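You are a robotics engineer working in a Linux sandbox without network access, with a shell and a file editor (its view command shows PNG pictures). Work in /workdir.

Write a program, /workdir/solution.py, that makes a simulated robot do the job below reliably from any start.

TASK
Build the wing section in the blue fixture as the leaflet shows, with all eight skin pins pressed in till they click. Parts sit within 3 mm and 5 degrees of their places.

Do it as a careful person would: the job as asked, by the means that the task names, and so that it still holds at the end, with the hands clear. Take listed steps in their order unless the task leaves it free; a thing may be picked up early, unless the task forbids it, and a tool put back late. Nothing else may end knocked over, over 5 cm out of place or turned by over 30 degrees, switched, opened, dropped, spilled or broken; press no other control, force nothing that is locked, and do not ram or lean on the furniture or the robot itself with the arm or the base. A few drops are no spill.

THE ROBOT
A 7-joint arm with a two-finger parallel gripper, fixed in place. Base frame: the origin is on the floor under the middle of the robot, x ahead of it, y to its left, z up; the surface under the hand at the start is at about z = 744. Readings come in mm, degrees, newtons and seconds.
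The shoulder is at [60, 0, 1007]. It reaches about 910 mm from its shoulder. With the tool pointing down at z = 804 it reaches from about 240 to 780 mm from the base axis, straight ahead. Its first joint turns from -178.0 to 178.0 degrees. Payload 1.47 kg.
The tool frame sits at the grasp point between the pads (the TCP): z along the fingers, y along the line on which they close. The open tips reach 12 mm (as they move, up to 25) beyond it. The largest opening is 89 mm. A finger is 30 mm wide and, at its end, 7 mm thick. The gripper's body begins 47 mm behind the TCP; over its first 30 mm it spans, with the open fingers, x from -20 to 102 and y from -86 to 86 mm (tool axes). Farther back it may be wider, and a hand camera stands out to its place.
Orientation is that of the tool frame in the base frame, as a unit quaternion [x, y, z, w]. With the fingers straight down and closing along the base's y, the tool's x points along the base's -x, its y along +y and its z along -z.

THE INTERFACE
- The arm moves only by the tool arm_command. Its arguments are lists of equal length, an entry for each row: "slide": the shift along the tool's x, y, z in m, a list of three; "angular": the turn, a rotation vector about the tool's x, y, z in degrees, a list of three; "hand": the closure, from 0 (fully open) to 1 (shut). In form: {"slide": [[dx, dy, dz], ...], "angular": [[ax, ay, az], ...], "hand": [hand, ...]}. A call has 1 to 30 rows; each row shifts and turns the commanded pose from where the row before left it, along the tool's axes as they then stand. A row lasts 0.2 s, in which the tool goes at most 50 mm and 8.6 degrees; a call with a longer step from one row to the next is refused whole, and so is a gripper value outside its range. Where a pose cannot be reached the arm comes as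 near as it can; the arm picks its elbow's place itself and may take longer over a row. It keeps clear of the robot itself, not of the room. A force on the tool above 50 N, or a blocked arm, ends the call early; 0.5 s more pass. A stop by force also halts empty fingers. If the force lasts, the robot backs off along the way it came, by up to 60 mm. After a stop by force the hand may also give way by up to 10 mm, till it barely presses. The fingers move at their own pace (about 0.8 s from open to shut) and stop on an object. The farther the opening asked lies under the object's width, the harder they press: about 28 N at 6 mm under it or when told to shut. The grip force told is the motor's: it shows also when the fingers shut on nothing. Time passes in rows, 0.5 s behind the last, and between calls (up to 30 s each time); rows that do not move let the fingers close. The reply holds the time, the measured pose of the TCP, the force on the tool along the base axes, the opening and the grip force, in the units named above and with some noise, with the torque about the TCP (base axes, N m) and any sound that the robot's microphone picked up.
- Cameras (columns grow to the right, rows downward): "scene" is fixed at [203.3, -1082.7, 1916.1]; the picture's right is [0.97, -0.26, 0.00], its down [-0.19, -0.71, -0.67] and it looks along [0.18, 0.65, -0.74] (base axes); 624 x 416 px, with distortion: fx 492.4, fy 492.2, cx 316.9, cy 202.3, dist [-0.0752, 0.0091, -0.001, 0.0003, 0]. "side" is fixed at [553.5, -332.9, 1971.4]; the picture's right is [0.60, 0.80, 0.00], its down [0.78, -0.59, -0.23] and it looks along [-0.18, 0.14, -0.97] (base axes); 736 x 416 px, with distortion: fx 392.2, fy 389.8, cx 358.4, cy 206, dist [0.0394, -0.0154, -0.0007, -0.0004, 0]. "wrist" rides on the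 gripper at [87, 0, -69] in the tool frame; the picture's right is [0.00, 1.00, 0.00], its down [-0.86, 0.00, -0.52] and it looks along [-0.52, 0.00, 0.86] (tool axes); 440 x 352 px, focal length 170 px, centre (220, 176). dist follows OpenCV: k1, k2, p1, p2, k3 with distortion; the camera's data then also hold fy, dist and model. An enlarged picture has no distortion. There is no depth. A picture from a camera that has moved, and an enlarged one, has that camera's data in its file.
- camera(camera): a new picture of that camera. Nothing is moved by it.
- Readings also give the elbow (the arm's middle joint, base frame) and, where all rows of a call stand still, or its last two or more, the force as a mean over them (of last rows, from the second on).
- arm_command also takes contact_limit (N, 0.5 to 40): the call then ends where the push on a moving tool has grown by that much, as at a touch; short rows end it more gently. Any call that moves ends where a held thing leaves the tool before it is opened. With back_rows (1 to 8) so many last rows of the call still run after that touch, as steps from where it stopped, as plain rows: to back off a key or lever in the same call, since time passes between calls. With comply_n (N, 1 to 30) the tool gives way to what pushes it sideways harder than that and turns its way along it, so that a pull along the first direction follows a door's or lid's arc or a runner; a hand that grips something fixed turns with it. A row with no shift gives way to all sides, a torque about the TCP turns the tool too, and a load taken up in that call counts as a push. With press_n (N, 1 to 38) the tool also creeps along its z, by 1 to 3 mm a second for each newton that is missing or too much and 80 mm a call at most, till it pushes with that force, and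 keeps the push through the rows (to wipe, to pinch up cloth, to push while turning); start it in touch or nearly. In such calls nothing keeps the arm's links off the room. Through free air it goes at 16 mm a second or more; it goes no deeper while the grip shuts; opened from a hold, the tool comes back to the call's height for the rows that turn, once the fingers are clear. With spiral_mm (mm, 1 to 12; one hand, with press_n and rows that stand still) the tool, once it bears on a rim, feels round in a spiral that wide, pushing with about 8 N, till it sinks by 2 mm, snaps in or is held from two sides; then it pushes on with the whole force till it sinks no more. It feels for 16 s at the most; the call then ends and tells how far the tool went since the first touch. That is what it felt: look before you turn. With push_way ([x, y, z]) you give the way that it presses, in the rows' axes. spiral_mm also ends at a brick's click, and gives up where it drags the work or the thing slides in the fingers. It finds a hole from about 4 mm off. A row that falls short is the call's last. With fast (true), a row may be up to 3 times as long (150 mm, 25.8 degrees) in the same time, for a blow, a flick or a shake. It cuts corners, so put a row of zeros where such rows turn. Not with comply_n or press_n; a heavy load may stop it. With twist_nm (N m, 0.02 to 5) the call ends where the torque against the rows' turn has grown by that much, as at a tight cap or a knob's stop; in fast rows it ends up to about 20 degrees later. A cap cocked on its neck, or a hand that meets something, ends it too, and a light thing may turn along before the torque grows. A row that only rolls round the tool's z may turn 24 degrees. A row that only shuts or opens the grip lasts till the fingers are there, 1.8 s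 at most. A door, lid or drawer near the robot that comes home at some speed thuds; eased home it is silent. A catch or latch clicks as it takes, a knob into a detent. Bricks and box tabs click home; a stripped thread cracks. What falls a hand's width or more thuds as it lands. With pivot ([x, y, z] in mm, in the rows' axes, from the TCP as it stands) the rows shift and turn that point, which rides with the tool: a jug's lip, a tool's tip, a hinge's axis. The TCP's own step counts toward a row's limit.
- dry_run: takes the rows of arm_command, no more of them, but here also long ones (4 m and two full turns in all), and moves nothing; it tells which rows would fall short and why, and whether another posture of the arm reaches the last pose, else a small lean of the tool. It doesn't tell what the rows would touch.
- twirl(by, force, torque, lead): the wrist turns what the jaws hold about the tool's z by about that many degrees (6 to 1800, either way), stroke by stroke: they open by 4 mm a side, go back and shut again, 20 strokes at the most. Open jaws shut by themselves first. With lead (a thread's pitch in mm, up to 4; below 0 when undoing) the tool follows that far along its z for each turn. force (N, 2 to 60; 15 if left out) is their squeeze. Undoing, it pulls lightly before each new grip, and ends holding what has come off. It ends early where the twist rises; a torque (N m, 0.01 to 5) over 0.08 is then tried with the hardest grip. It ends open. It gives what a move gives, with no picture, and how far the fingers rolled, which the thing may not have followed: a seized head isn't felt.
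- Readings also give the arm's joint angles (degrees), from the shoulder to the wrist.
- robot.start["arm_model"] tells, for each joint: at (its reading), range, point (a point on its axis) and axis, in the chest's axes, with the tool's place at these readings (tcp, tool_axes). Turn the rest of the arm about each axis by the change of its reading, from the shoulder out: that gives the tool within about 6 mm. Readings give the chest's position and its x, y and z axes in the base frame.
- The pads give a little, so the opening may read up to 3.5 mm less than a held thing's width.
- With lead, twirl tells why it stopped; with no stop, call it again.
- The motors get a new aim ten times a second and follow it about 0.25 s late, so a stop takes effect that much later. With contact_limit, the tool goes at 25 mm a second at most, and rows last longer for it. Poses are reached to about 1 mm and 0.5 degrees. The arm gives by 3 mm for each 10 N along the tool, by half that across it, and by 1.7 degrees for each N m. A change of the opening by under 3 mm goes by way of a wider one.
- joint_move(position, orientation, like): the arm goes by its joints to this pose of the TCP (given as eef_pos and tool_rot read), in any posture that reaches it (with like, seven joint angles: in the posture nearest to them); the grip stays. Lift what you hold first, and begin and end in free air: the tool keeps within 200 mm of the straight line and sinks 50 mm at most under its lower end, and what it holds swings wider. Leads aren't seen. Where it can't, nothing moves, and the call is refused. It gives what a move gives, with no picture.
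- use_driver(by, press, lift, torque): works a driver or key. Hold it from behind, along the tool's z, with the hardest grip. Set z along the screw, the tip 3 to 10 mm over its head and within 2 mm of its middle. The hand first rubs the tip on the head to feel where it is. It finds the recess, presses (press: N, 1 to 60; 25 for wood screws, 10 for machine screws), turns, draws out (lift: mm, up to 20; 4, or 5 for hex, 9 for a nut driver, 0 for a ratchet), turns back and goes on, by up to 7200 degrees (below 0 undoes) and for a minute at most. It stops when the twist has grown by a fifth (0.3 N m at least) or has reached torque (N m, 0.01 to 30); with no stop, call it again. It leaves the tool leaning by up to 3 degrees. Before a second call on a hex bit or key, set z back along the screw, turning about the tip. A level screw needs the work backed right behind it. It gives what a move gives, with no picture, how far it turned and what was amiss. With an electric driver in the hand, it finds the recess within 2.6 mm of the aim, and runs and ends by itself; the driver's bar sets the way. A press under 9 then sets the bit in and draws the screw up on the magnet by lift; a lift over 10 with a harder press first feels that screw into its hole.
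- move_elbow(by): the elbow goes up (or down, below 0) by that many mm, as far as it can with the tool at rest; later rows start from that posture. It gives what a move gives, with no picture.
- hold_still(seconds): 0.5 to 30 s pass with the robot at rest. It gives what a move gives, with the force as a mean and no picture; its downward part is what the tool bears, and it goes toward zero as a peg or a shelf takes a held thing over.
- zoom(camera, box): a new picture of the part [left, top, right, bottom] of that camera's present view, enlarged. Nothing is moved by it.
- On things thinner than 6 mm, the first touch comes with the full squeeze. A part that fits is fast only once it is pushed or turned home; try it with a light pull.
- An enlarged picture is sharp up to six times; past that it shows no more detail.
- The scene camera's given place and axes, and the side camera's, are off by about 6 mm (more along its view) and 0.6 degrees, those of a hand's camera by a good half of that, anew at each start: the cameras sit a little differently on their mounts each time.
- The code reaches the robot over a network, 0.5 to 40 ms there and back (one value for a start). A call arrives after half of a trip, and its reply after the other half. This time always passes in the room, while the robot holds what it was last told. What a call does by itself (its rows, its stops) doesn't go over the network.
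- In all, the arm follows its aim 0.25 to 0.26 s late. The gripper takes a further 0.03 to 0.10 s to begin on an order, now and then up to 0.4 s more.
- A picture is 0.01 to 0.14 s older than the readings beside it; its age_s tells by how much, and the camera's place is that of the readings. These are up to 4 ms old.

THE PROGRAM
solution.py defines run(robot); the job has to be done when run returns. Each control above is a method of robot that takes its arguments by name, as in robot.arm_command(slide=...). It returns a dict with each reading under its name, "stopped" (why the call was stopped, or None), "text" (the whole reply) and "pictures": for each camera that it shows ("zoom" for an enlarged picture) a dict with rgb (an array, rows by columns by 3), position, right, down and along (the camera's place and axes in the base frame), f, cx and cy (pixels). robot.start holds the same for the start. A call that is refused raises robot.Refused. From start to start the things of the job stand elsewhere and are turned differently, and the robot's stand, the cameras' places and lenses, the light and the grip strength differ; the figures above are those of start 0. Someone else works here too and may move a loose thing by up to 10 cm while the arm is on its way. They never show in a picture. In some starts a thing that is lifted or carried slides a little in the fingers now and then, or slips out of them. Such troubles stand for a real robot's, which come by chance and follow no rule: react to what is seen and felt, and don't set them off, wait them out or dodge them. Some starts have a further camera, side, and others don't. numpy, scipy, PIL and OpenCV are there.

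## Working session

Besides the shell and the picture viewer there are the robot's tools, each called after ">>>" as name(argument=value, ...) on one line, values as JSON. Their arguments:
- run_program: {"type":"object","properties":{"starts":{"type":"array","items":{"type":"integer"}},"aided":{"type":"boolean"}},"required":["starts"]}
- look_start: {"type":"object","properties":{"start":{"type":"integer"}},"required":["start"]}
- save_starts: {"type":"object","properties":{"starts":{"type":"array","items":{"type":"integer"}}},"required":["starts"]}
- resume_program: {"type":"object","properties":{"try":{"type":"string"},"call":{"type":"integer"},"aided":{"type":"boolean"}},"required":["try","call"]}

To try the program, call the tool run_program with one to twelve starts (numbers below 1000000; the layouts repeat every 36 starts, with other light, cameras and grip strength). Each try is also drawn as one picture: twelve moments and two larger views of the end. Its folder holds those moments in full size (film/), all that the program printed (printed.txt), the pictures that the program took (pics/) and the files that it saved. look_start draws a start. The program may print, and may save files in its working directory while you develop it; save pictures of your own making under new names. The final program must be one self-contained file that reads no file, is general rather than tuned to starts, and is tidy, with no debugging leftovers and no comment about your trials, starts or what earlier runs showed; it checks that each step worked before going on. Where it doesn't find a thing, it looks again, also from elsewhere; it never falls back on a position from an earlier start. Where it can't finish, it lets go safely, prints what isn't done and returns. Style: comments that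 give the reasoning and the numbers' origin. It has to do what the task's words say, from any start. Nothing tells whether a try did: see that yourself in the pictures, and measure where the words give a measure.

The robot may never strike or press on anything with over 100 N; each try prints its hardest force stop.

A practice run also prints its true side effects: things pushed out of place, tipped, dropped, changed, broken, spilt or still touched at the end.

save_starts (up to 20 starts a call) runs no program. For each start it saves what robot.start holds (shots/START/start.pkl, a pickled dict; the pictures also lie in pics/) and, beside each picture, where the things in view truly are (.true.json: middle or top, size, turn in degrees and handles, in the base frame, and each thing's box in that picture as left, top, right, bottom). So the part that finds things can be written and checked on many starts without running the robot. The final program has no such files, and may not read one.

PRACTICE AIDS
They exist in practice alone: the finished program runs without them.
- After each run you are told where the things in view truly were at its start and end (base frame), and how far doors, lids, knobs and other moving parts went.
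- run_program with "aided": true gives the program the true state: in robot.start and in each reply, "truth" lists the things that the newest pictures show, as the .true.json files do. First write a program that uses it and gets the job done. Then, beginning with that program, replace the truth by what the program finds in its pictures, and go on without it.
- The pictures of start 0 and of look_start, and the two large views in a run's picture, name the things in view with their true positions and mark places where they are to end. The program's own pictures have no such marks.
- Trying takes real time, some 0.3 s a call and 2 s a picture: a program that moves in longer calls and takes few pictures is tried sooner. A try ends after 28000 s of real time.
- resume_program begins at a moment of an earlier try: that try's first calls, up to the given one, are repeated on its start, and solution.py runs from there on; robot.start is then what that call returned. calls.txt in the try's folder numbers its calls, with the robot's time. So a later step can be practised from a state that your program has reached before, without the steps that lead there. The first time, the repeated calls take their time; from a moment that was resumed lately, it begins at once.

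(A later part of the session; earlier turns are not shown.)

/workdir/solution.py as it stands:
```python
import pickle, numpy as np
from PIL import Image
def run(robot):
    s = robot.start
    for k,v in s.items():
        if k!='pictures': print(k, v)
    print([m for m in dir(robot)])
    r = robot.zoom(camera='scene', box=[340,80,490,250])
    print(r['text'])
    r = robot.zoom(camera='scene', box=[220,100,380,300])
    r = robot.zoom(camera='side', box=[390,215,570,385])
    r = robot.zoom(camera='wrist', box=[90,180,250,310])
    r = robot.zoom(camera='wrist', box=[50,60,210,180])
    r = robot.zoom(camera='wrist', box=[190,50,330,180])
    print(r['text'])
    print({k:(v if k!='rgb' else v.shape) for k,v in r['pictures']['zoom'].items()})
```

View /workdir/pics/scenes.png

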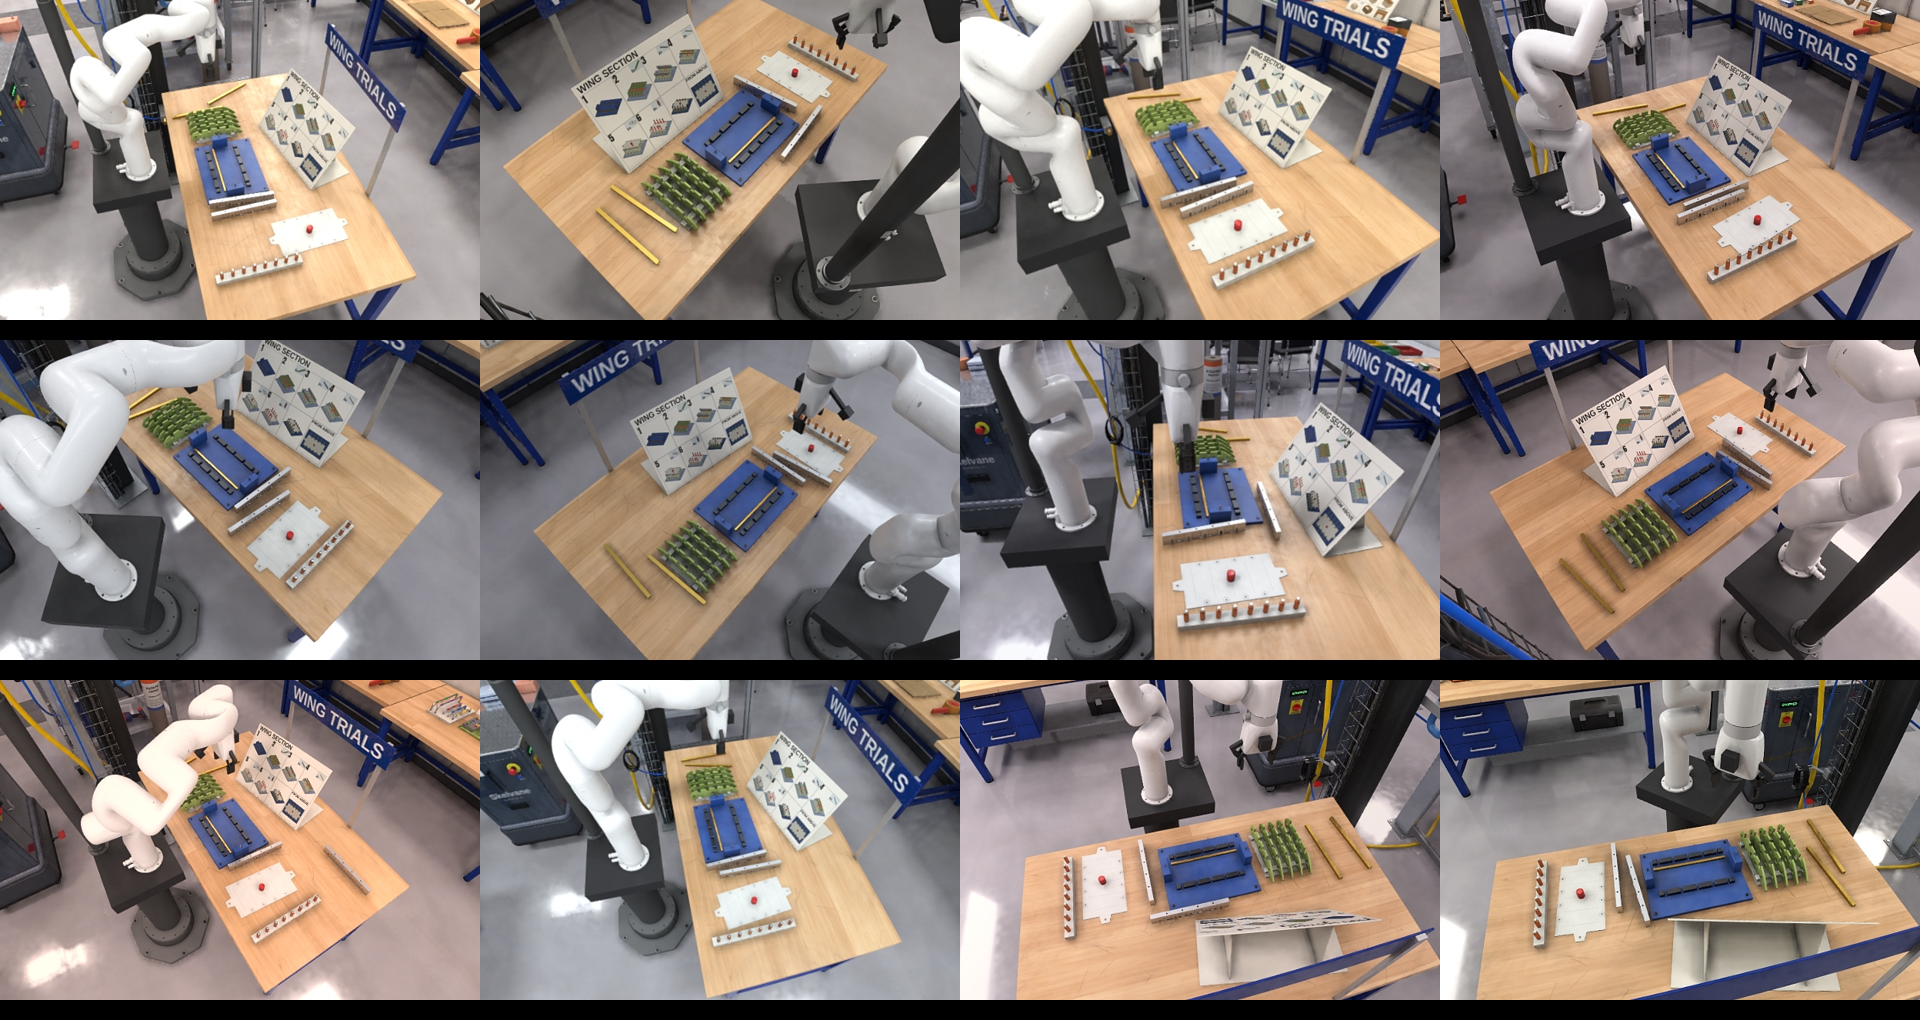

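View /workdir/pics/wrists.png

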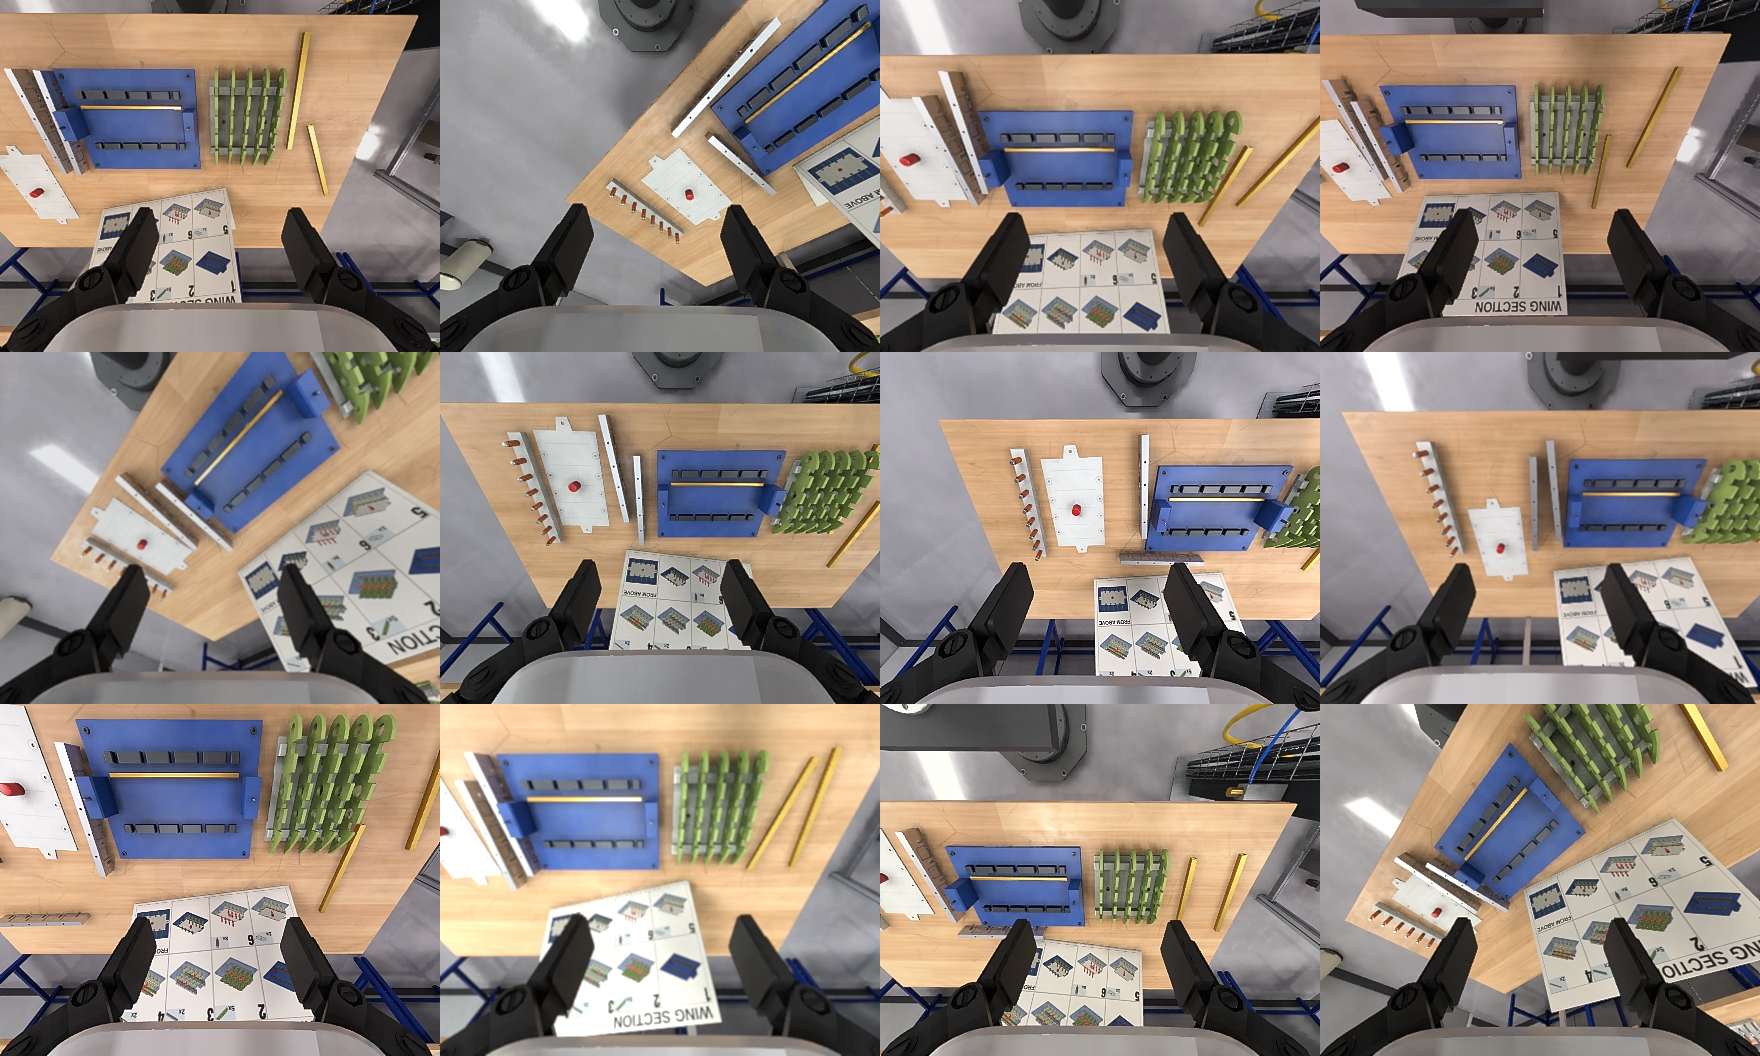

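```bash
cd /workdir; python3 -c "
import json,glob,pickle
for i in range(20):
    s=pickle.load(open(f'shots/{i}/start.pkl','rb'))
    print('==',i,s['eef_pos'],s['tool_rot'],s['chest position'],list(s['pictures']), s['joint angles'], s['pictures']['wrist']['f'], s['pictures']['scene']['position'])
    T={}
    for f in glob.glob(f'shots/{i}/pics/*.true.json'):
        for t in json.load(open(f))['things']:
            T[(t['name'],tuple(t['centre']))]=t
    last=None
    for k in sorted(T):
        t=T[k]
        if k[0]!=last: print('\n  ',k[0],t['size'],t['foot_top_z'],end=': ')
        last=k[0]
        print([int(c) for c in t['centre'][:2]],int(t['yaw']),end='; ')
    print()
"
```

```text
== 0 [385.6, 109.9, 1103.5] [-0.001, 1.0, 0.0, 0.0] [-0.0, -0.1, 1007.0] ['scene', 'wrist', 'side'] [60.6, -31.1, -30.1, 118.5, -15.0, 89.0, -145.7] 170.4 [  203.3 -1082.7  1916.1]

   skin panel [296.0, 138.0, 29.0] [740.0, 769.0]: [615, -452] 1; 
   skin pin [12.0, 12.0, 51.0] [746.0, 797.0]: [274, -552] 0; [310, -552] 0; [346, -552] 0; [382, -552] 0; [418, -552] 0; [454, -552] 0; 
   stringer [244.0, 12.0, 12.0] [740.0, 752.0]: [349, 287] 4; [516, 391] 27; 
   wing rib [6.0, 231.0, 50.0] [748.0, 798.0]: [402, 102] -90; [402, 136] -90; [402, 170] -90; [402, 204] -90; [402, 238] -90; 
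   wing spar [244.0, 14.0, 36.0] [740.0, 776.0]: [413, -314] 0; [416, -267] -4; 
== 1 [398.9, 65.9, 1063.4] [0.001, 1.0, 0.0, 0.0] [0.0, -0.0, 1006.9] ['scene', 'wrist', 'side'] [82.9, -47.8, -47.6, 123.6, -33.2, 92.6, -135.1] 170.4 [-327.6  461.7 1692.6]

   skin panel [296.0, 138.0, 29.0] [740.0, 769.0]: [607, 149] 44; 
   skin pin [12.0, 12.0, 51.0] [746.0, 797.0]: [584, -55] 45; [610, -30] 45; [635, -4] 45; [660, 21] 45; [686, 47] 45; [711, 72] 45; 
   stringer [244.0, 12.0, 12.0] [740.0, 752.0]: [39, 710] 47; [117, 669] 52; 
   wing rib [6.0, 231.0, 50.0] [748.0, 798.0]: [116, 594] -45; [140, 570] -45; [165, 546] -45; [189, 522] -45; [213, 498] -45; 
   wing spar [244.0, 14.0, 36.0] [740.0, 776.0]: [338, 175] -40; [512, 272] 52; 
== 2 [362.3, 138.1, 1030.1] [0.0, 1.0, 0.0, 0.0] [-0.1, 0.0, 1007.1] ['scene', 'wrist', 'side'] [60.6, -33.4, -28.2, 132.9, -15.4, 77.7, -140.2] 170.4 [ 111.8 -742.3 1453.3]

   skin panel [296.0, 138.0, 29.0] [740.0, 769.0]: [440, -278] -1; 
   skin pin [12.0, 12.0, 51.0] [746.0, 797.0]: [324, -402] 0; [360, -402] 0; [396, -402] 0; [432, -402] 0; [468, -402] 0; [504, -402] 0; 
   stringer [244.0, 12.0, 12.0] [740.0, 752.0]: [469, 547] 162; [535, 447] -8; 
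   wing rib [6.0, 231.0, 50.0] [748.0, 798.0]: [452, 252] -90; [452, 286] -90; [452, 320] -90; [452, 354] -90; [452, 388] -90; 
   wing spar [244.0, 14.0, 36.0] [740.0, 776.0]: [396, -119] -4; [434, -170] 2; 
== 3 [353.9, 212.0, 1105.2] [0.0, 1.0, 0.0, 0.0] [-0.1, 0.1, 1007.0] ['scene', 'wrist', 'side'] [51.3, -22.5, -12.1, 115.8, -4.6, 86.2, -139.6] 170.4 [ -124.2 -1000.5  1674.9]

   skin panel [296.0, 138.0, 29.0] [740.0, 769.0]: [492, -345] -174; 
   skin pin [12.0, 12.0, 51.0] [746.0, 797.0]: [274, -452] 0; [310, -452] 0; [346, -452] 0; [382, -452] 0; [418, -452] 0; [454, -452] 0; 
   stringer [244.0, 12.0, 12.0] [740.0, 752.0]: [376, 483] -11; [524, 386] 0; 
   wing rib [6.0, 231.0, 50.0] [748.0, 798.0]: [402, 202] -90; [402, 236] -90; [402, 270] -90; [402, 304] -90; [402, 338] -90; 
   wing spar [244.0, 14.0, 36.0] [740.0, 776.0]: [400, -229] 0; [441, -195] 0; 
== 4 [384.1, 371.2, 1068.8] [0.0, 1.0, 0.0, 0.0] [-0.1, 0.1, 1006.9] ['scene', 'wrist', 'side'] [48.5, 2.6, 0.5, 97.1, 0.0, 80.2, -131.1] 170.4 [ 437.3 -239.2 1690. ]

   skin panel [296.0, 138.0, 29.0] [740.0, 769.0]: [578, 159] 47; 
   skin pin [12.0, 12.0, 51.0] [746.0, 797.0]: [584, 15] 45; [610, 41] 45; [635, 66] 45; [660, 92] 45; [686, 117] 45; [711, 143] 45; 
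   stringer [244.0, 12.0, 12.0] [740.0, 752.0]: [-2, 748] -129; [37, 685] 32; 
   wing rib [6.0, 231.0, 50.0] [748.0, 798.0]: [116, 665] -45; [140, 641] -45; [165, 617] -45; [189, 593] -45; [213, 569] -45; 
   wing spar [244.0, 14.0, 36.0] [740.0, 776.0]: [484, 235] 38; [494, 324] 42; 
== 5 [481.6, -89.5, 1103.1] [0.0, 1.0, 0.0, 0.0] [0.1, 0.0, 1006.9] ['scene', 'wrist', 'side'] [-54.2, -11.5, 37.3, 104.1, 6.9, 85.1, 162.0] 170.4 [ 218.8  562.5 1759.6]

   skin panel [296.0, 138.0, 29.0] [740.0, 769.0]: [523, -304] -1; 
   skin pin [12.0, 12.0, 51.0] [746.0, 797.0]: [424, -402] 0; [460, -402] 0; [496, -402] 0; [532, -402] 0; [568, -402] 0; [604, -402] 0; 
   stringer [244.0, 12.0, 12.0] [740.0, 752.0]: [548, 421] 2; [688, 507] 176; 
   wing rib [6.0, 231.0, 50.0] [748.0, 798.0]: [552, 252] -90; [552, 286] -90; [552, 320] -90; [552, 354] -90; [552, 388] -90; 
   wing spar [244.0, 14.0, 36.0] [740.0, 776.0]: [494, -191] -174; [570, -141] 0; 
== 6 [397.2, -227.6, 1082.9] [0.0, 1.0, 0.0, 0.0] [-0.0, 0.1, 1007.1] ['scene', 'wrist', 'side'] [-41.2, -13.9, 6.2, 112.4, 1.5, 81.5, 144.6] 170.4 [ 360.3 -808.3 1429.2]

   skin panel [296.0, 138.0, 29.0] [740.0, 769.0]: [496, -288] -178; 
   skin pin [12.0, 12.0, 51.0] [746.0, 797.0]: [374, -402] 0; [410, -402] 0; [446, -402] 0; [482, -402] 0; [518, -402] 0; [554, -402] 0; 
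   stringer [244.0, 12.0, 12.0] [740.0, 752.0]: [513, 548] 159; [590, 430] -1; 
   wing rib [6.0, 231.0, 50.0] [748.0, 798.0]: [502, 252] -90; [502, 286] -90; [502, 320] -90; [502, 354] -90; [502, 388] -90; 
   wing spar [244.0, 14.0, 36.0] [740.0, 776.0]: [448, -126] -173; [657, -46] 88; 
== 7 [364.9, -162.9, 1078.0] [0.0, 1.0, 0.0, 0.0] [-0.1, 0.1, 1006.8] ['scene', 'wrist', 'side'] [-35.1, -25.9, 5.4, 123.4, 2.4, 82.4, 149.5] 170.4 [ -81.3  572.6 1665.9]

   skin panel [296.0, 138.0, 29.0] [740.0, 769.0]: [581, -277] -177; 
   skin pin [12.0, 12.0, 51.0] [746.0, 797.0]: [324, -402] 0; [360, -402] 0; [396, -402] 0; [432, -402] 0; [468, -402] 0; [504, -402] 0; 
   stringer [244.0, 12.0, 12.0] [740.0, 752.0]: [407, 545] -172; [443, 466] 180; 
   wing rib [6.0, 231.0, 50.0] [748.0, 798.0]: [452, 252] -90; [452, 286] -90; [452, 320] -90; [452, 354] -90; [452, 388] -90; 
   wing spar [244.0, 14.0, 36.0] [740.0, 776.0]: [422, -127] 7; [453, -177] 0; 
== 8 [459.8, 34.9, 1046.4] [0.0, 1.0, 0.0, 0.0] [0.1, -0.2, 1006.9] ['scene', 'wrist', 'side'] [84.8, -40.1, -59.2, 117.3, -33.7, 86.7, -145.0] 170.4 [  87.6 -699.  1734.4]

   skin panel [296.0, 138.0, 29.0] [740.0, 769.0]: [389, -353] -5; 
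   skin pin [12.0, 12.0, 51.0] [746.0, 797.0]: [274, -502] 0; [310, -502] 0; [346, -502] 0; [382, -502] 0; [418, -502] 0; [454, -502] 0; 
   stringer [244.0, 12.0, 12.0] [740.0, 752.0]: [391, 445] 13; [577, 332] -3; 
   wing rib [6.0, 231.0, 50.0] [748.0, 798.0]: [402, 152] -90; [402, 186] -90; [402, 220] -90; [402, 254] -90; [402, 288] -90; 
   wing spar [244.0, 14.0, 36.0] [740.0, 776.0]: [444, -225] -4; [719, -468] -88; 
== 9 [461.5, 209.1, 1074.6] [0.0, 1.0, 0.0, 0.0] [0.1, 0.0, 1006.9] ['scene', 'wrist', 'side'] [27.4, -5.1, 0.1, 105.0, 0.0, 80.1, -152.5] 170.4 [ 288.3 -615.3 1708.7]

   skin panel [296.0, 138.0, 29.0] [740.0, 769.0]: [482, -292] 5; 
   skin pin [12.0, 12.0, 51.0] [746.0, 797.0]: [324, -402] 0; [360, -402] 0; [396, -402] 0; [432, -402] 0; [468, -402] 0; [504, -402] 0; 
   stringer [244.0, 12.0, 12.0] [740.0, 752.0]: [454, 539] 2; [465, 467] -15; 
   wing rib [6.0, 231.0, 50.0] [748.0, 798.0]: [452, 252] -90; [452, 286] -90; [452, 320] -90; [452, 354] -90; [452, 388] -90; 
   wing spar [244.0, 14.0, 36.0] [740.0, 776.0]: [463, -116] 3; [504, -166] -1; 
== 10 [299.9, 299.9, 1038.6] [0.0, 1.0, 0.0, 0.0] [0.1, -0.0, 1006.9] ['scene', 'wrist', 'side'] [50.4, -18.4, 0.8, 123.8, 0.3, 74.6, -128.9] 170.4 [1030.2  -50.5 1701.6]

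   skin panel [296.0, 138.0, 29.0] [740.0, 769.0]: [422, -242] -1; 
   skin pin [12.0, 12.0, 51.0] [746.0, 797.0]: [324, -352] 0; [360, -352] 0; [396, -352] 0; [432, -352] 0; [468, -352] 0; [504, -352] 0; 
   stringer [244.0, 12.0, 12.0] [740.0, 752.0]: [476, 635] -174; [487, 521] 3; 
   wing rib [6.0, 231.0, 50.0] [748.0, 798.0]: [452, 302] -90; [452, 336] -90; [452, 370] -90; [452, 404] -90; [452, 438] -90; 
   wing spar [244.0, 14.0, 36.0] [740.0, 776.0]: [423, -96] 1; [600, 15] -91; 
== 11 [382.7, 372.2, 1096.3] [0.0, 1.0, 0.0, 0.0] [0.2, 0.1, 1006.9] ['scene', 'wrist', 'side'] [48.9, 3.2, 0.2, 91.9, 0.0, 84.9, -130.9] 170.4 [ 992.8  609.5 1616.8]

   skin panel [296.0, 138.0, 29.0] [740.0, 769.0]: [664, 47] 41; 
   skin pin [12.0, 12.0, 51.0] [746.0, 797.0]: [655, -126] 45; [680, -101] 45; [706, -75] 45; [731, -50] 45; [757, -24] 45; [782, 1] 45; 
   stringer [244.0, 12.0, 12.0] [740.0, 752.0]: [84, 606] -135; [202, 655] 52; 
   wing rib [6.0, 231.0, 50.0] [748.0, 798.0]: [187, 524] -45; [211, 500] -45; [235, 475] -45; [259, 451] -45; [283, 427] -45; 
   wing spar [244.0, 14.0, 36.0] [740.0, 776.0]: [558, 98] 43; [563, 181] 51; 
== 12 [138.9, 443.0, 1109.0] [0.0, 1.0, 0.0, 0.0] [0.0, 0.1, 1006.8] ['scene', 'wrist', 'side'] [79.4, -5.0, 0.5, 99.1, 0.0, 85.8, -100.1] 170.4 [ 487.6 -300.4 1668.7]

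   skin panel [296.0, 138.0, 29.0] [740.0, 769.0]: [627, 123] 47; 
   skin pin [12.0, 12.0, 51.0] [746.0, 797.0]: [584, -55] 45; [610, -30] 45; [635, -4] 45; [660, 21] 45; [686, 47] 45; [711, 72] 45; 
   stringer [244.0, 12.0, 12.0] [740.0, 752.0]: [-5, 668] -152; [91, 645] 50; 
   wing rib [6.0, 231.0, 50.0] [748.0, 798.0]: [116, 594] -45; [140, 570] -45; [165, 546] -45; [189, 522] -45; [213, 498] -45; 
   wing spar [244.0, 14.0, 36.0] [740.0, 776.0]: [489, 173] 43; [497, 253] 37; 
== 13 [362.1, 358.1, 1047.3] [0.0, 1.0, 0.0, 0.0] [-0.1, -0.1, 1007.0] ['scene', 'wrist', 'side'] [47.9, -2.2, 1.9, 106.2, 0.1, 76.0, -130.2] 170.4 [  64.8 -563.3 1539.1]

   skin panel [296.0, 138.0, 29.0] [740.0, 769.0]: [522, -239] 4; 
   skin pin [12.0, 12.0, 51.0] [746.0, 797.0]: [374, -352] 0; [410, -352] 0; [446, -352] 0; [482, -352] 0; [518, -352] 0; [554, -352] 0; 
   stringer [244.0, 12.0, 12.0] [740.0, 752.0]: [438, 565] 154; [486, 484] 0; 
   wing rib [6.0, 231.0, 50.0] [748.0, 798.0]: [502, 302] -90; [502, 336] -90; [502, 370] -90; [502, 404] -90; [502, 438] -90; 
   wing spar [244.0, 14.0, 36.0] [740.0, 776.0]: [500, -129] 0; [560, -74] 12; 
== 14 [115.7, 371.2, 1027.6] [0.0, 1.0, 0.0, 0.0] [-0.2, -0.0, 1007.0] ['scene', 'wrist', 'side'] [80.9, -20.0, 0.5, 127.0, 0.2, 73.0, -98.7] 170.4 [1376.6 -853.8 1835.3]

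   skin panel [296.0, 138.0, 29.0] [740.0, 769.0]: [673, 120] 52; 
   skin pin [12.0, 12.0, 51.0] [746.0, 797.0]: [655, -55] 45; [680, -30] 45; [706, -4] 45; [731, 21] 45; [757, 47] 45; [782, 72] 45; 
   stringer [244.0, 12.0, 12.0] [740.0, 752.0]: [111, 700] 63; [130, 613] 49; 
   wing rib [6.0, 231.0, 50.0] [748.0, 798.0]: [185, 593] -45; [211, 570] -45; [235, 546] -45; [259, 522] -45; [283, 498] -45; 
   wing spar [244.0, 14.0, 36.0] [740.0, 776.0]: [524, 224] -141; [600, 226] 43; 
== 15 [396.5, 238.5, 1039.3] [0.0, 1.0, 0.0, 0.0] [0.1, 0.1, 1007.1] ['scene', 'wrist', 'side'] [46.7, -13.1, -10.2, 118.6, -2.4, 74.3, -142.6] 170.4 [ -51.  -685.8 1501.5]

   skin panel [296.0, 138.0, 29.0] [740.0, 769.0]: [439, -358] 0; 
   skin pin [12.0, 12.0, 51.0] [746.0, 797.0]: [324, -452] 0; [360, -452] 0; [396, -452] 0; [432, -452] 0; [468, -452] 0; [504, -452] 0; 
   stringer [244.0, 12.0, 12.0] [740.0, 752.0]: [477, 516] -159; [495, 412] 17; 
   wing rib [6.0, 231.0, 50.0] [748.0, 798.0]: [452, 202] -90; [452, 236] -90; [452, 270] -90; [452, 304] -90; [452, 338] -90; 
   wing spar [244.0, 14.0, 36.0] [740.0, 776.0]: [432, -177] -1; [480, -239] -6; 
== 16 [430.4, -259.9, 1080.5] [-0.002, 1.0, 0.0, 0.0] [-0.2, -0.1, 1007.0] ['scene', 'wrist', 'side'] [-37.7, -5.1, 2.5, 104.0, 0.2, 81.2, 144.6] 170.4 [1022.5  536.  1996. ]

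   skin panel [296.0, 138.0, 29.0] [740.0, 769.0]: [483, -441] 4; 
   skin pin [12.0, 12.0, 51.0] [746.0, 797.0]: [324, -552] 0; [360, -552] 0; [396, -552] 0; [432, -552] 0; [468, -552] 0; [504, -552] 0; 
   stringer [244.0, 12.0, 12.0] [740.0, 752.0]: [461, 400] 159; [519, 303] -10; 
   wing rib [6.0, 231.0, 50.0] [748.0, 798.0]: [452, 102] -90; [452, 136] -90; [452, 170] -90; [452, 204] -90; [452, 238] -90; 
   wing spar [244.0, 14.0, 36.0] [740.0, 776.0]: [394, -331] 3; [402, -273] -10; 
== 17 [429.4, 28.2, 1079.5] [0.0, 1.0, 0.0, 0.0] [-0.3, -0.1, 1007.0] ['scene', 'wrist', 'side'] [80.2, -43.5, -51.2, 117.0, -32.5, 93.2, -143.8] 170.4 [ 863.7 -373.1 1615.5]

   skin panel [296.0, 138.0, 29.0] [740.0, 769.0]: [711, 101] -139; 
   skin pin [12.0, 12.0, 51.0] [746.0, 797.0]: [690, -91] 45; [716, -65] 45; [741, -40] 45; [767, -14] 45; [792, 11] 45; [817, 37] 45; 
   stringer [244.0, 12.0, 12.0] [740.0, 752.0]: [114, 706] 34; [202, 620] 33; 
   wing rib [6.0, 231.0, 50.0] [748.0, 798.0]: [223, 559] -45; [247, 535] -45; [271, 511] -45; [295, 487] -45; [319, 463] -45; 
   wing spar [244.0, 14.0, 36.0] [740.0, 776.0]: [604, 193] 43; [622, 156] 45; 
== 18 [386.3, 34.7, 1063.4] [0.0, 1.0, 0.0, 0.0] [-0.0, 0.1, 1007.0] ['scene', 'wrist', 'side'] [79.2, -52.8, -45.8, 125.7, -35.0, 95.7, -136.6] 170.4 [ 967.7 -320.9 1690. ]

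   skin panel [296.0, 138.0, 29.0] [740.0, 769.0]: [404, -351] -3; 
   skin pin [12.0, 12.0, 51.0] [746.0, 797.0]: [274, -452] 0; [310, -452] 0; [346, -452] 0; [382, -452] 0; [418, -452] 0; [454, -452] 0; 
   stringer [244.0, 12.0, 12.0] [740.0, 752.0]: [446, 402] -4; [504, 478] -19; 
   wing rib [6.0, 231.0, 50.0] [748.0, 798.0]: [402, 202] -90; [402, 236] -90; [402, 270] -90; [402, 304] -90; [402, 338] -90; 
   wing spar [244.0, 14.0, 36.0] [740.0, 776.0]: [368, -171] 7; [418, -240] 0; 
== 19 [383.3, 7.0, 1072.4] [0.0, 1.0, 0.0, 0.0] [0.0, -0.0, 1007.0] ['scene', 'wrist', 'side'] [75.9, -54.4, -44.9, 124.6, -35.5, 98.2, -140.0] 170.4 [ -31.3  730.3 1533. ]

   skin panel [296.0, 138.0, 29.0] [740.0, 769.0]: [432, -289] -5; 
   skin pin [12.0, 12.0, 51.0] [746.0, 797.0]: [324, -402] 0; [360, -402] 0; [396, -402] 0; [432, -402] 0; [468, -402] 0; [504, -402] 0; 
   stringer [244.0, 12.0, 12.0] [740.0, 752.0]: [462, 525] -7; [506, 425] 0; 
   wing rib [6.0, 231.0, 50.0] [748.0, 798.0]: [452, 286] -90; [452, 320] -90; [452, 354] -90; [452, 388] -90; [454, 252] -90; 
   wing spar [244.0, 14.0, 36.0] [740.0, 776.0]: [472, -166] -3; [509, -113] 3; 
```

```bash
mkdir -p /workdir/dev; cd /workdir; cat > dev/base.py <<'EOF'
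import numpy as np, cv2, pickle
from scipy.spatial.transform import Rotation as Rot
def down(yaw=0., pitch=0., roll=0.):
    # tool pointing down; yaw=0: tool x = -X ; pitch>0 tips the fingers forward (+X)
    R0=np.array([[-1.,0,0],[0,1,0],[0,0,-1]])
    return Rot.from_euler('z',yaw,degrees=True).as_matrix()@Rot.from_euler('y',-pitch,degrees=True).as_matrix()@Rot.from_euler('x',roll,degrees=True).as_matrix()@R0
class Arm:
    def __init__(s,robot):
        s.r=robot; s.hand=0.; s.take(robot.start)
    def take(s,r):
        s.last=r
        if 'eef_pos' in r:
            s.p=np.array(r['eef_pos'],float); s.R=Rot.from_quat(r['tool_rot']).as_matrix()
        return r
    def go(s,p,R=None,step=40.,ang=7.,hand=None,quiet=False,**kw):
        p=np.array(p,float); R=s.R if R is None else R
        if hand is not None: s.hand=hand
        rv=Rot.from_matrix(s.R.T@R).as_rotvec(degrees=True)
        n=max(1,int(np.ceil(max(np.linalg.norm(p-s.p)/step,np.linalg.norm(rv)/ang))))
        d=(p-s.p)/n; Rc=s.R.copy(); sl=[];an=[]
        for i in range(n):
            sl.append((Rc.T@d/1000).tolist()); an.append((rv/n).tolist())
            Rc=Rc@Rot.from_rotvec(rv/n,degrees=True).as_matrix()
        for i in range(0,n,30):
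            r=s.take(s.r.arm_command(slide=sl[i:i+30],angular=an[i:i+30],hand=[s.hand]*len(sl[i:i+30]),**kw))
            if r['stopped']: break
        if not quiet: print('go',p.round(1),'->',s.p,'ang err',Rot.from_matrix(s.R.T@R).as_rotvec(degrees=True).round(2),r['stopped'],r['contact_force'],r['joint angles'],list(r['pictures']))
        return r
EOF
cat dev/base.py > solution.py; cat >> solution.py <<'EOF'
def run(robot):
    a=Arm(robot)
    r=a.go([480,0,1050],down(0,25))
    print(r['text'])
    print(r.keys())
    robot.camera(camera='wrist')
    r=a.go([520,0,1000],down(0,10))
    robot.camera(camera='wrist')
    r=a.go([560,0,1080],down(0,10))
    robot.camera(camera='wrist')
    for b in ([100,40,220,136],[220,40,340,136],[100,120,220,216],[220,120,340,216]):
        robot.zoom(camera='wrist',box=b)
EOF
```

```text
(no output)
```

>>> run_program(starts=[0])

```text
start 0: the program ran to its end; ended at 4 s after 10 calls; force stops 0; side effects: none; picture: runs/003_start0/film.png
truly, at the start (base frame, mm): wing rib middle [402.0, 238.0, 773.0], turned -90.0 degrees; wing rib middle [402.0, 204.0, 773.0], turned -90.0 degrees; wing rib middle [402.0, 170.0, 773.0], turned -90.0 degrees; wing rib middle [402.0, 136.0, 773.0], turned -90.0 degrees; wing rib middle [402.0, 102.0, 773.0], turned -90.0 degrees; wing spar middle [416.0, -267.0, 758.0], turned -4.0 degrees; stringer middle [349.0, 287.0, 746.0], turned 4.0 degrees; wing spar middle [413.0, -314.0, 758.0], turned 0.0 degrees; stringer middle [516.0, 391.0, 746.0], turned 27.0 degrees; skin panel middle [615.0, -452.0, 754.0], turned 1.0 degrees; skin pin middle [274.0, -552.0, 771.0], turned 0.0 degrees; skin pin middle [310.0, -552.0, 771.0], turned 0.0 degrees; skin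 pin middle [346.0, -552.0, 771.0], turned 0.0 degrees; skin pin middle [382.0, -552.0, 771.0], turned 0.0 degrees; skin pin middle [418.0, -552.0, 771.0], turned 0.0 degrees; skin pin middle [454.0, -552.0, 771.0], turned 0.0 degrees
truly, at the end (base frame, mm): wing rib middle [402.0, 238.0, 773.0], turned -90.0 degrees; wing rib middle [402.0, 204.0, 773.0], turned -90.0 degrees; wing rib middle [402.0, 170.0, 773.0], turned -90.0 degrees; wing rib middle [402.0, 136.0, 773.0], turned -90.0 degrees; wing rib middle [402.0, 102.0, 773.0], turned -90.0 degrees; wing spar middle [416.0, -267.0, 758.0], turned -4.0 degrees; stringer middle [349.0, 287.0, 746.0], turned 4.0 degrees; wing spar middle [413.0, -314.0, 758.0], turned 0.0 degrees; stringer middle [516.0, 391.0, 746.0], turned 27.0 degrees; skin panel middle [615.0, -452.0, 754.0], turned 1.0 degrees; skin pin middle [274.0, -552.0, 771.0], turned 0.0 degrees; skin pin middle [310.0, -552.0, 771.0], turned 0.0 degrees; skin pin middle [346.0, -552.0, 771.0], turned 0.0 degrees; skin pin middle [382.0, -552.0, 771.0], turned 0.0 degrees; skin pin middle [418.0, -552.0, 771.0], turned 0.0 degrees; skin pin middle [454.0, -552.0, 771.0], turned 0.0 degrees
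go [ 480.    0. 1050.] -> [ 478.4   -1.2 1050.6] ang err [ 0.25 -0.04  0.06] None [-0.1, -0.2, 0.0] [50.0, -41.7, -40.3, 138.1, -37.9, 54.8, -151.5] []
time_s: 1.6
eef_pos: [478.4, -1.2, 1050.6]
tool_rot: [-0.001, 0.976, 0.002, 0.216]
contact_force: [-0.1, -0.2, 0.0]
wrist_torque: [0.01, -0.01, 0.0]
finger_gap: 88.7
gripper_force: 0.0
joint angles: [50.0, -41.7, -40.3, 138.1, -37.9, 54.8, -151.5]
elbow: [-19.1, -148.1, 1252.0]
joints allow a turn about the tool's z of: [360.0, -40.0]
chest position: [-0.0, -0.1, 1007.0]
chest axes: [[1.0, 0.0, 0.0], [0.0, 1.0, 0.0], [0.0, 0.0, 1.0]]
dict_keys(['stopped', 'text', 'time_s', 'eef_pos', 'tool_rot', 'contact_force', 'wrist_torque', 'finger_gap', 'gripper_force', 'joint angles', 'elbow', "joints allow a turn about the tool's z of", 'chest position', 'chest axes', 'pictures'])
go [ 520.    0. 1000.] -> [5.214e+02 6.000e-01 1.001e+03] ang err [-0.35  0.21 -0.08] None [0.8, -0.2, 0.0] [64.6, -20.7, -58.0, 124.3, -22.4, 58.4, -162.6] []
go [ 560.    0. 1080.] -> [5.5950e+02 1.0000e-01 1.0786e+03] ang err [-0.14 -0.24 -0.33] None [-0.2, 0.0, 1.6] [72.9, -11.5, -66.6, 105.6, -12.5, 69.6, -170.4] []
```

```bash
cd /workdir; cat > dev/sheet.py <<'EOF'
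import sys,glob
from PIL import Image, ImageDraw
out=sys.argv[1]; cols=int(sys.argv[2]); sc=float(sys.argv[3]); fs=sys.argv[4:]
ims=[Image.open(f).convert('RGB') for f in fs]
w=int(max(i.width for i in ims)*sc); h=int(max(i.height for i in ims)*sc)
W=Image.new('RGB',(cols*w,((len(ims)+cols-1)//cols)*h))
for k,(f,im) in enumerate(zip(fs,ims)):
    im=im.resize((int(im.width*sc),int(im.height*sc)),Image.LANCZOS); ImageDraw.Draw(im).text((3,3),'/'.join(f.split('/')[-3::2]),fill=(255,0,255))
    W.paste(im,((k%cols)*w,(k//cols)*h))
W.save(out)
EOF
ls runs/003_start0/pics; python3 dev/sheet.py pics/a.png 3 1.2 runs/003_start0/pics/00[1-9]*.png runs/003_start0/pics/01*.png
```

```text
000_scene.json
000_scene.png
000_side.json
000_side.png
000_wrist.json
000_wrist.png
002_wrist.json
002_wrist.png
004_wrist.json
004_wrist.png
006_wrist.json
006_wrist.png
007_zoom.json
007_zoom.png
008_zoom.json
008_zoom.png
009_zoom.json
009_zoom.png
010_zoom.json
010_zoom.png
```

View /workdir/pics/a.png

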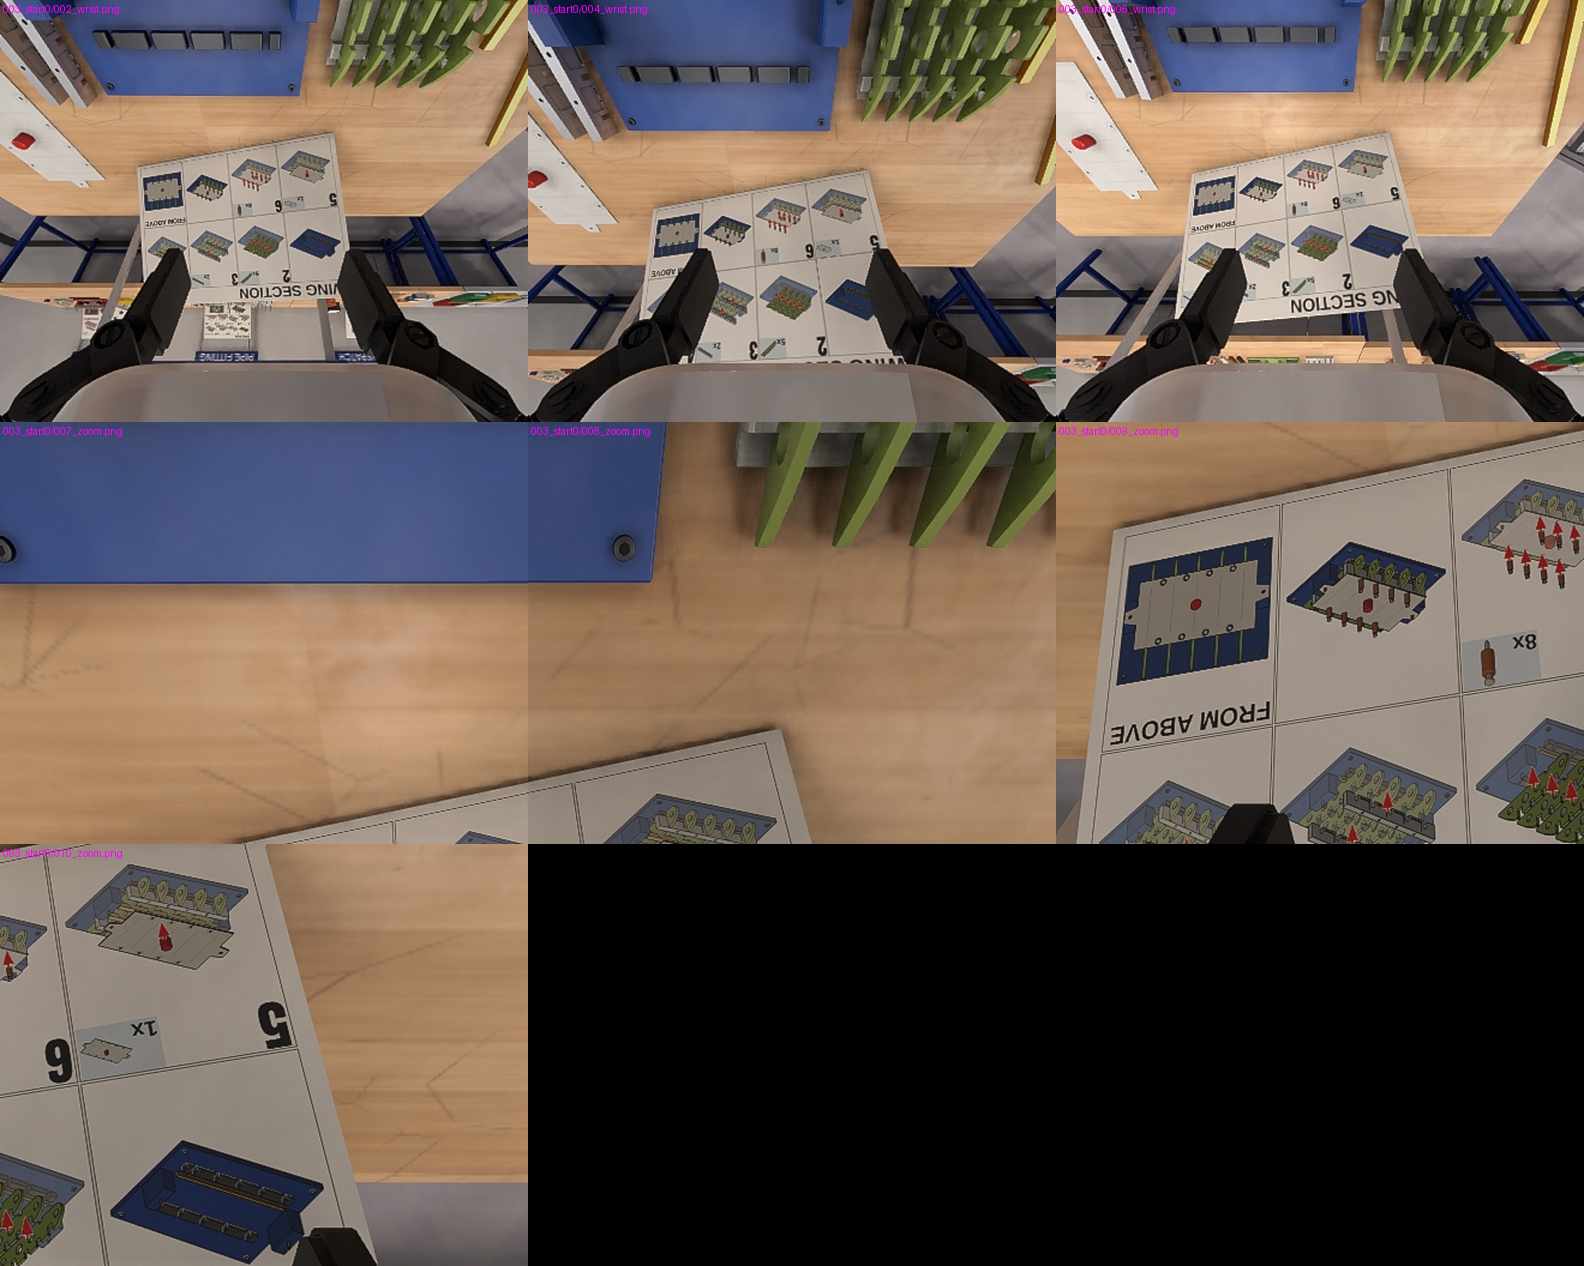

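```bash
cd /workdir; cat >> dev/base.py <<'EOF'
def proj(c,P):
    P=np.asarray(P,float)-np.array(c['position']); z=P@np.array(c['along'])
    return np.stack([c['cx']+c['f']*(P@np.array(c['right']))/z, c['cy']+c['f']*(P@np.array(c['down']))/z],-1)
def zoom_at(robot,c,P,k,cam='wrist'):
    u,v=proj(c,P); H,W=c['rgb'].shape[:2]; w=W/k/2; h=H/k/2
    u=np.clip(u,w,W-w); v=np.clip(v,h,H-h)
    return robot.zoom(camera=cam,box=[int(u-w),int(v-h),int(u+w),int(v+h)])['pictures']['zoom']
EOF
cat dev/base.py > solution.py; cat >> solution.py <<'EOF'
def run(robot):
    a=Arm(robot)
    r=a.go([560,0,1080],down(0,10))
    r=a.go([570,-30,1050],down(-10,35))
    c=robot.camera(camera='wrist')['pictures']['wrist']
    for v in (125,175):
      for u in (160,200,240,280):
        robot.zoom(camera='wrist',box=[u-36,v-29,u+37,v+29])
EOF
```

```text
(no output)
```

>>> run_program(starts=[0])

```text
start 0: the program ran to its end; ended at 4 s after 11 calls; force stops 0; side effects: none; picture: runs/004_start0/film.png
truly, at the start (base frame, mm): wing rib middle [402.0, 238.0, 773.0], turned -90.0 degrees; wing rib middle [402.0, 204.0, 773.0], turned -90.0 degrees; wing rib middle [402.0, 170.0, 773.0], turned -90.0 degrees; wing rib middle [402.0, 136.0, 773.0], turned -90.0 degrees; wing rib middle [402.0, 102.0, 773.0], turned -90.0 degrees; wing spar middle [416.0, -267.0, 758.0], turned -4.0 degrees; stringer middle [349.0, 287.0, 746.0], turned 4.0 degrees; wing spar middle [413.0, -314.0, 758.0], turned 0.0 degrees; stringer middle [516.0, 391.0, 746.0], turned 27.0 degrees; skin panel middle [615.0, -452.0, 754.0], turned 1.0 degrees; skin pin middle [274.0, -552.0, 771.0], turned 0.0 degrees; skin pin middle [310.0, -552.0, 771.0], turned 0.0 degrees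; skin pin middle [346.0, -552.0, 771.0], turned 0.0 degrees; skin pin middle [382.0, -552.0, 771.0], turned 0.0 degrees; skin pin middle [418.0, -552.0, 771.0], turned 0.0 degrees; skin pin middle [454.0, -552.0, 771.0], turned 0.0 degrees
truly, at the end (base frame, mm): wing rib middle [402.0, 238.0, 773.0], turned -90.0 degrees; wing rib middle [402.0, 204.0, 773.0], turned -90.0 degrees; wing rib middle [402.0, 170.0, 773.0], turned -90.0 degrees; wing rib middle [402.0, 136.0, 773.0], turned -90.0 degrees; wing rib middle [402.0, 102.0, 773.0], turned -90.0 degrees; wing spar middle [416.0, -267.0, 758.0], turned -4.0 degrees; stringer middle [349.0, 287.0, 746.0], turned 4.0 degrees; wing spar middle [413.0, -314.0, 758.0], turned 0.0 degrees; stringer middle [516.0, 391.0, 746.0], turned 27.0 degrees; skin panel middle [615.0, -452.0, 754.0], turned 1.0 degrees; skin pin middle [274.0, -552.0, 771.0], turned 0.0 degrees; skin pin middle [310.0, -552.0, 771.0], turned 0.0 degrees; skin pin middle [346.0, -552.0, 771.0], turned 0.0 degrees; skin pin middle [382.0, -552.0, 771.0], turned 0.0 degrees; skin pin middle [418.0, -552.0, 771.0], turned 0.0 degrees; skin pin middle [454.0, -552.0, 771.0], turned 0.0 degrees
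go [ 560.    0. 1080.] -> [ 557.8   -1.4 1081.1] ang err [0.02 0.1  0.23] None [-0.1, -0.4, 0.0] [61.3, -9.0, -57.0, 106.0, -8.8, 69.0, -173.8] []
go [ 570.  -30. 1050.] -> [ 571.6  -28.9 1050.4] ang err [-0.41 -0.04 -0.22] None [0.4, -0.7, 0.0] [45.4, -21.8, -44.0, 131.7, -38.2, 34.1, -144.4] []
```

```bash
cd /workdir; python3 dev/sheet.py pics/a.png 4 1 runs/004_start0/pics/*zoom.png; python3 -c "
from PIL import Image
Image.open('pics/a.png').rotate(180).save('pics/a.png')"
```

```text
(no output)
```

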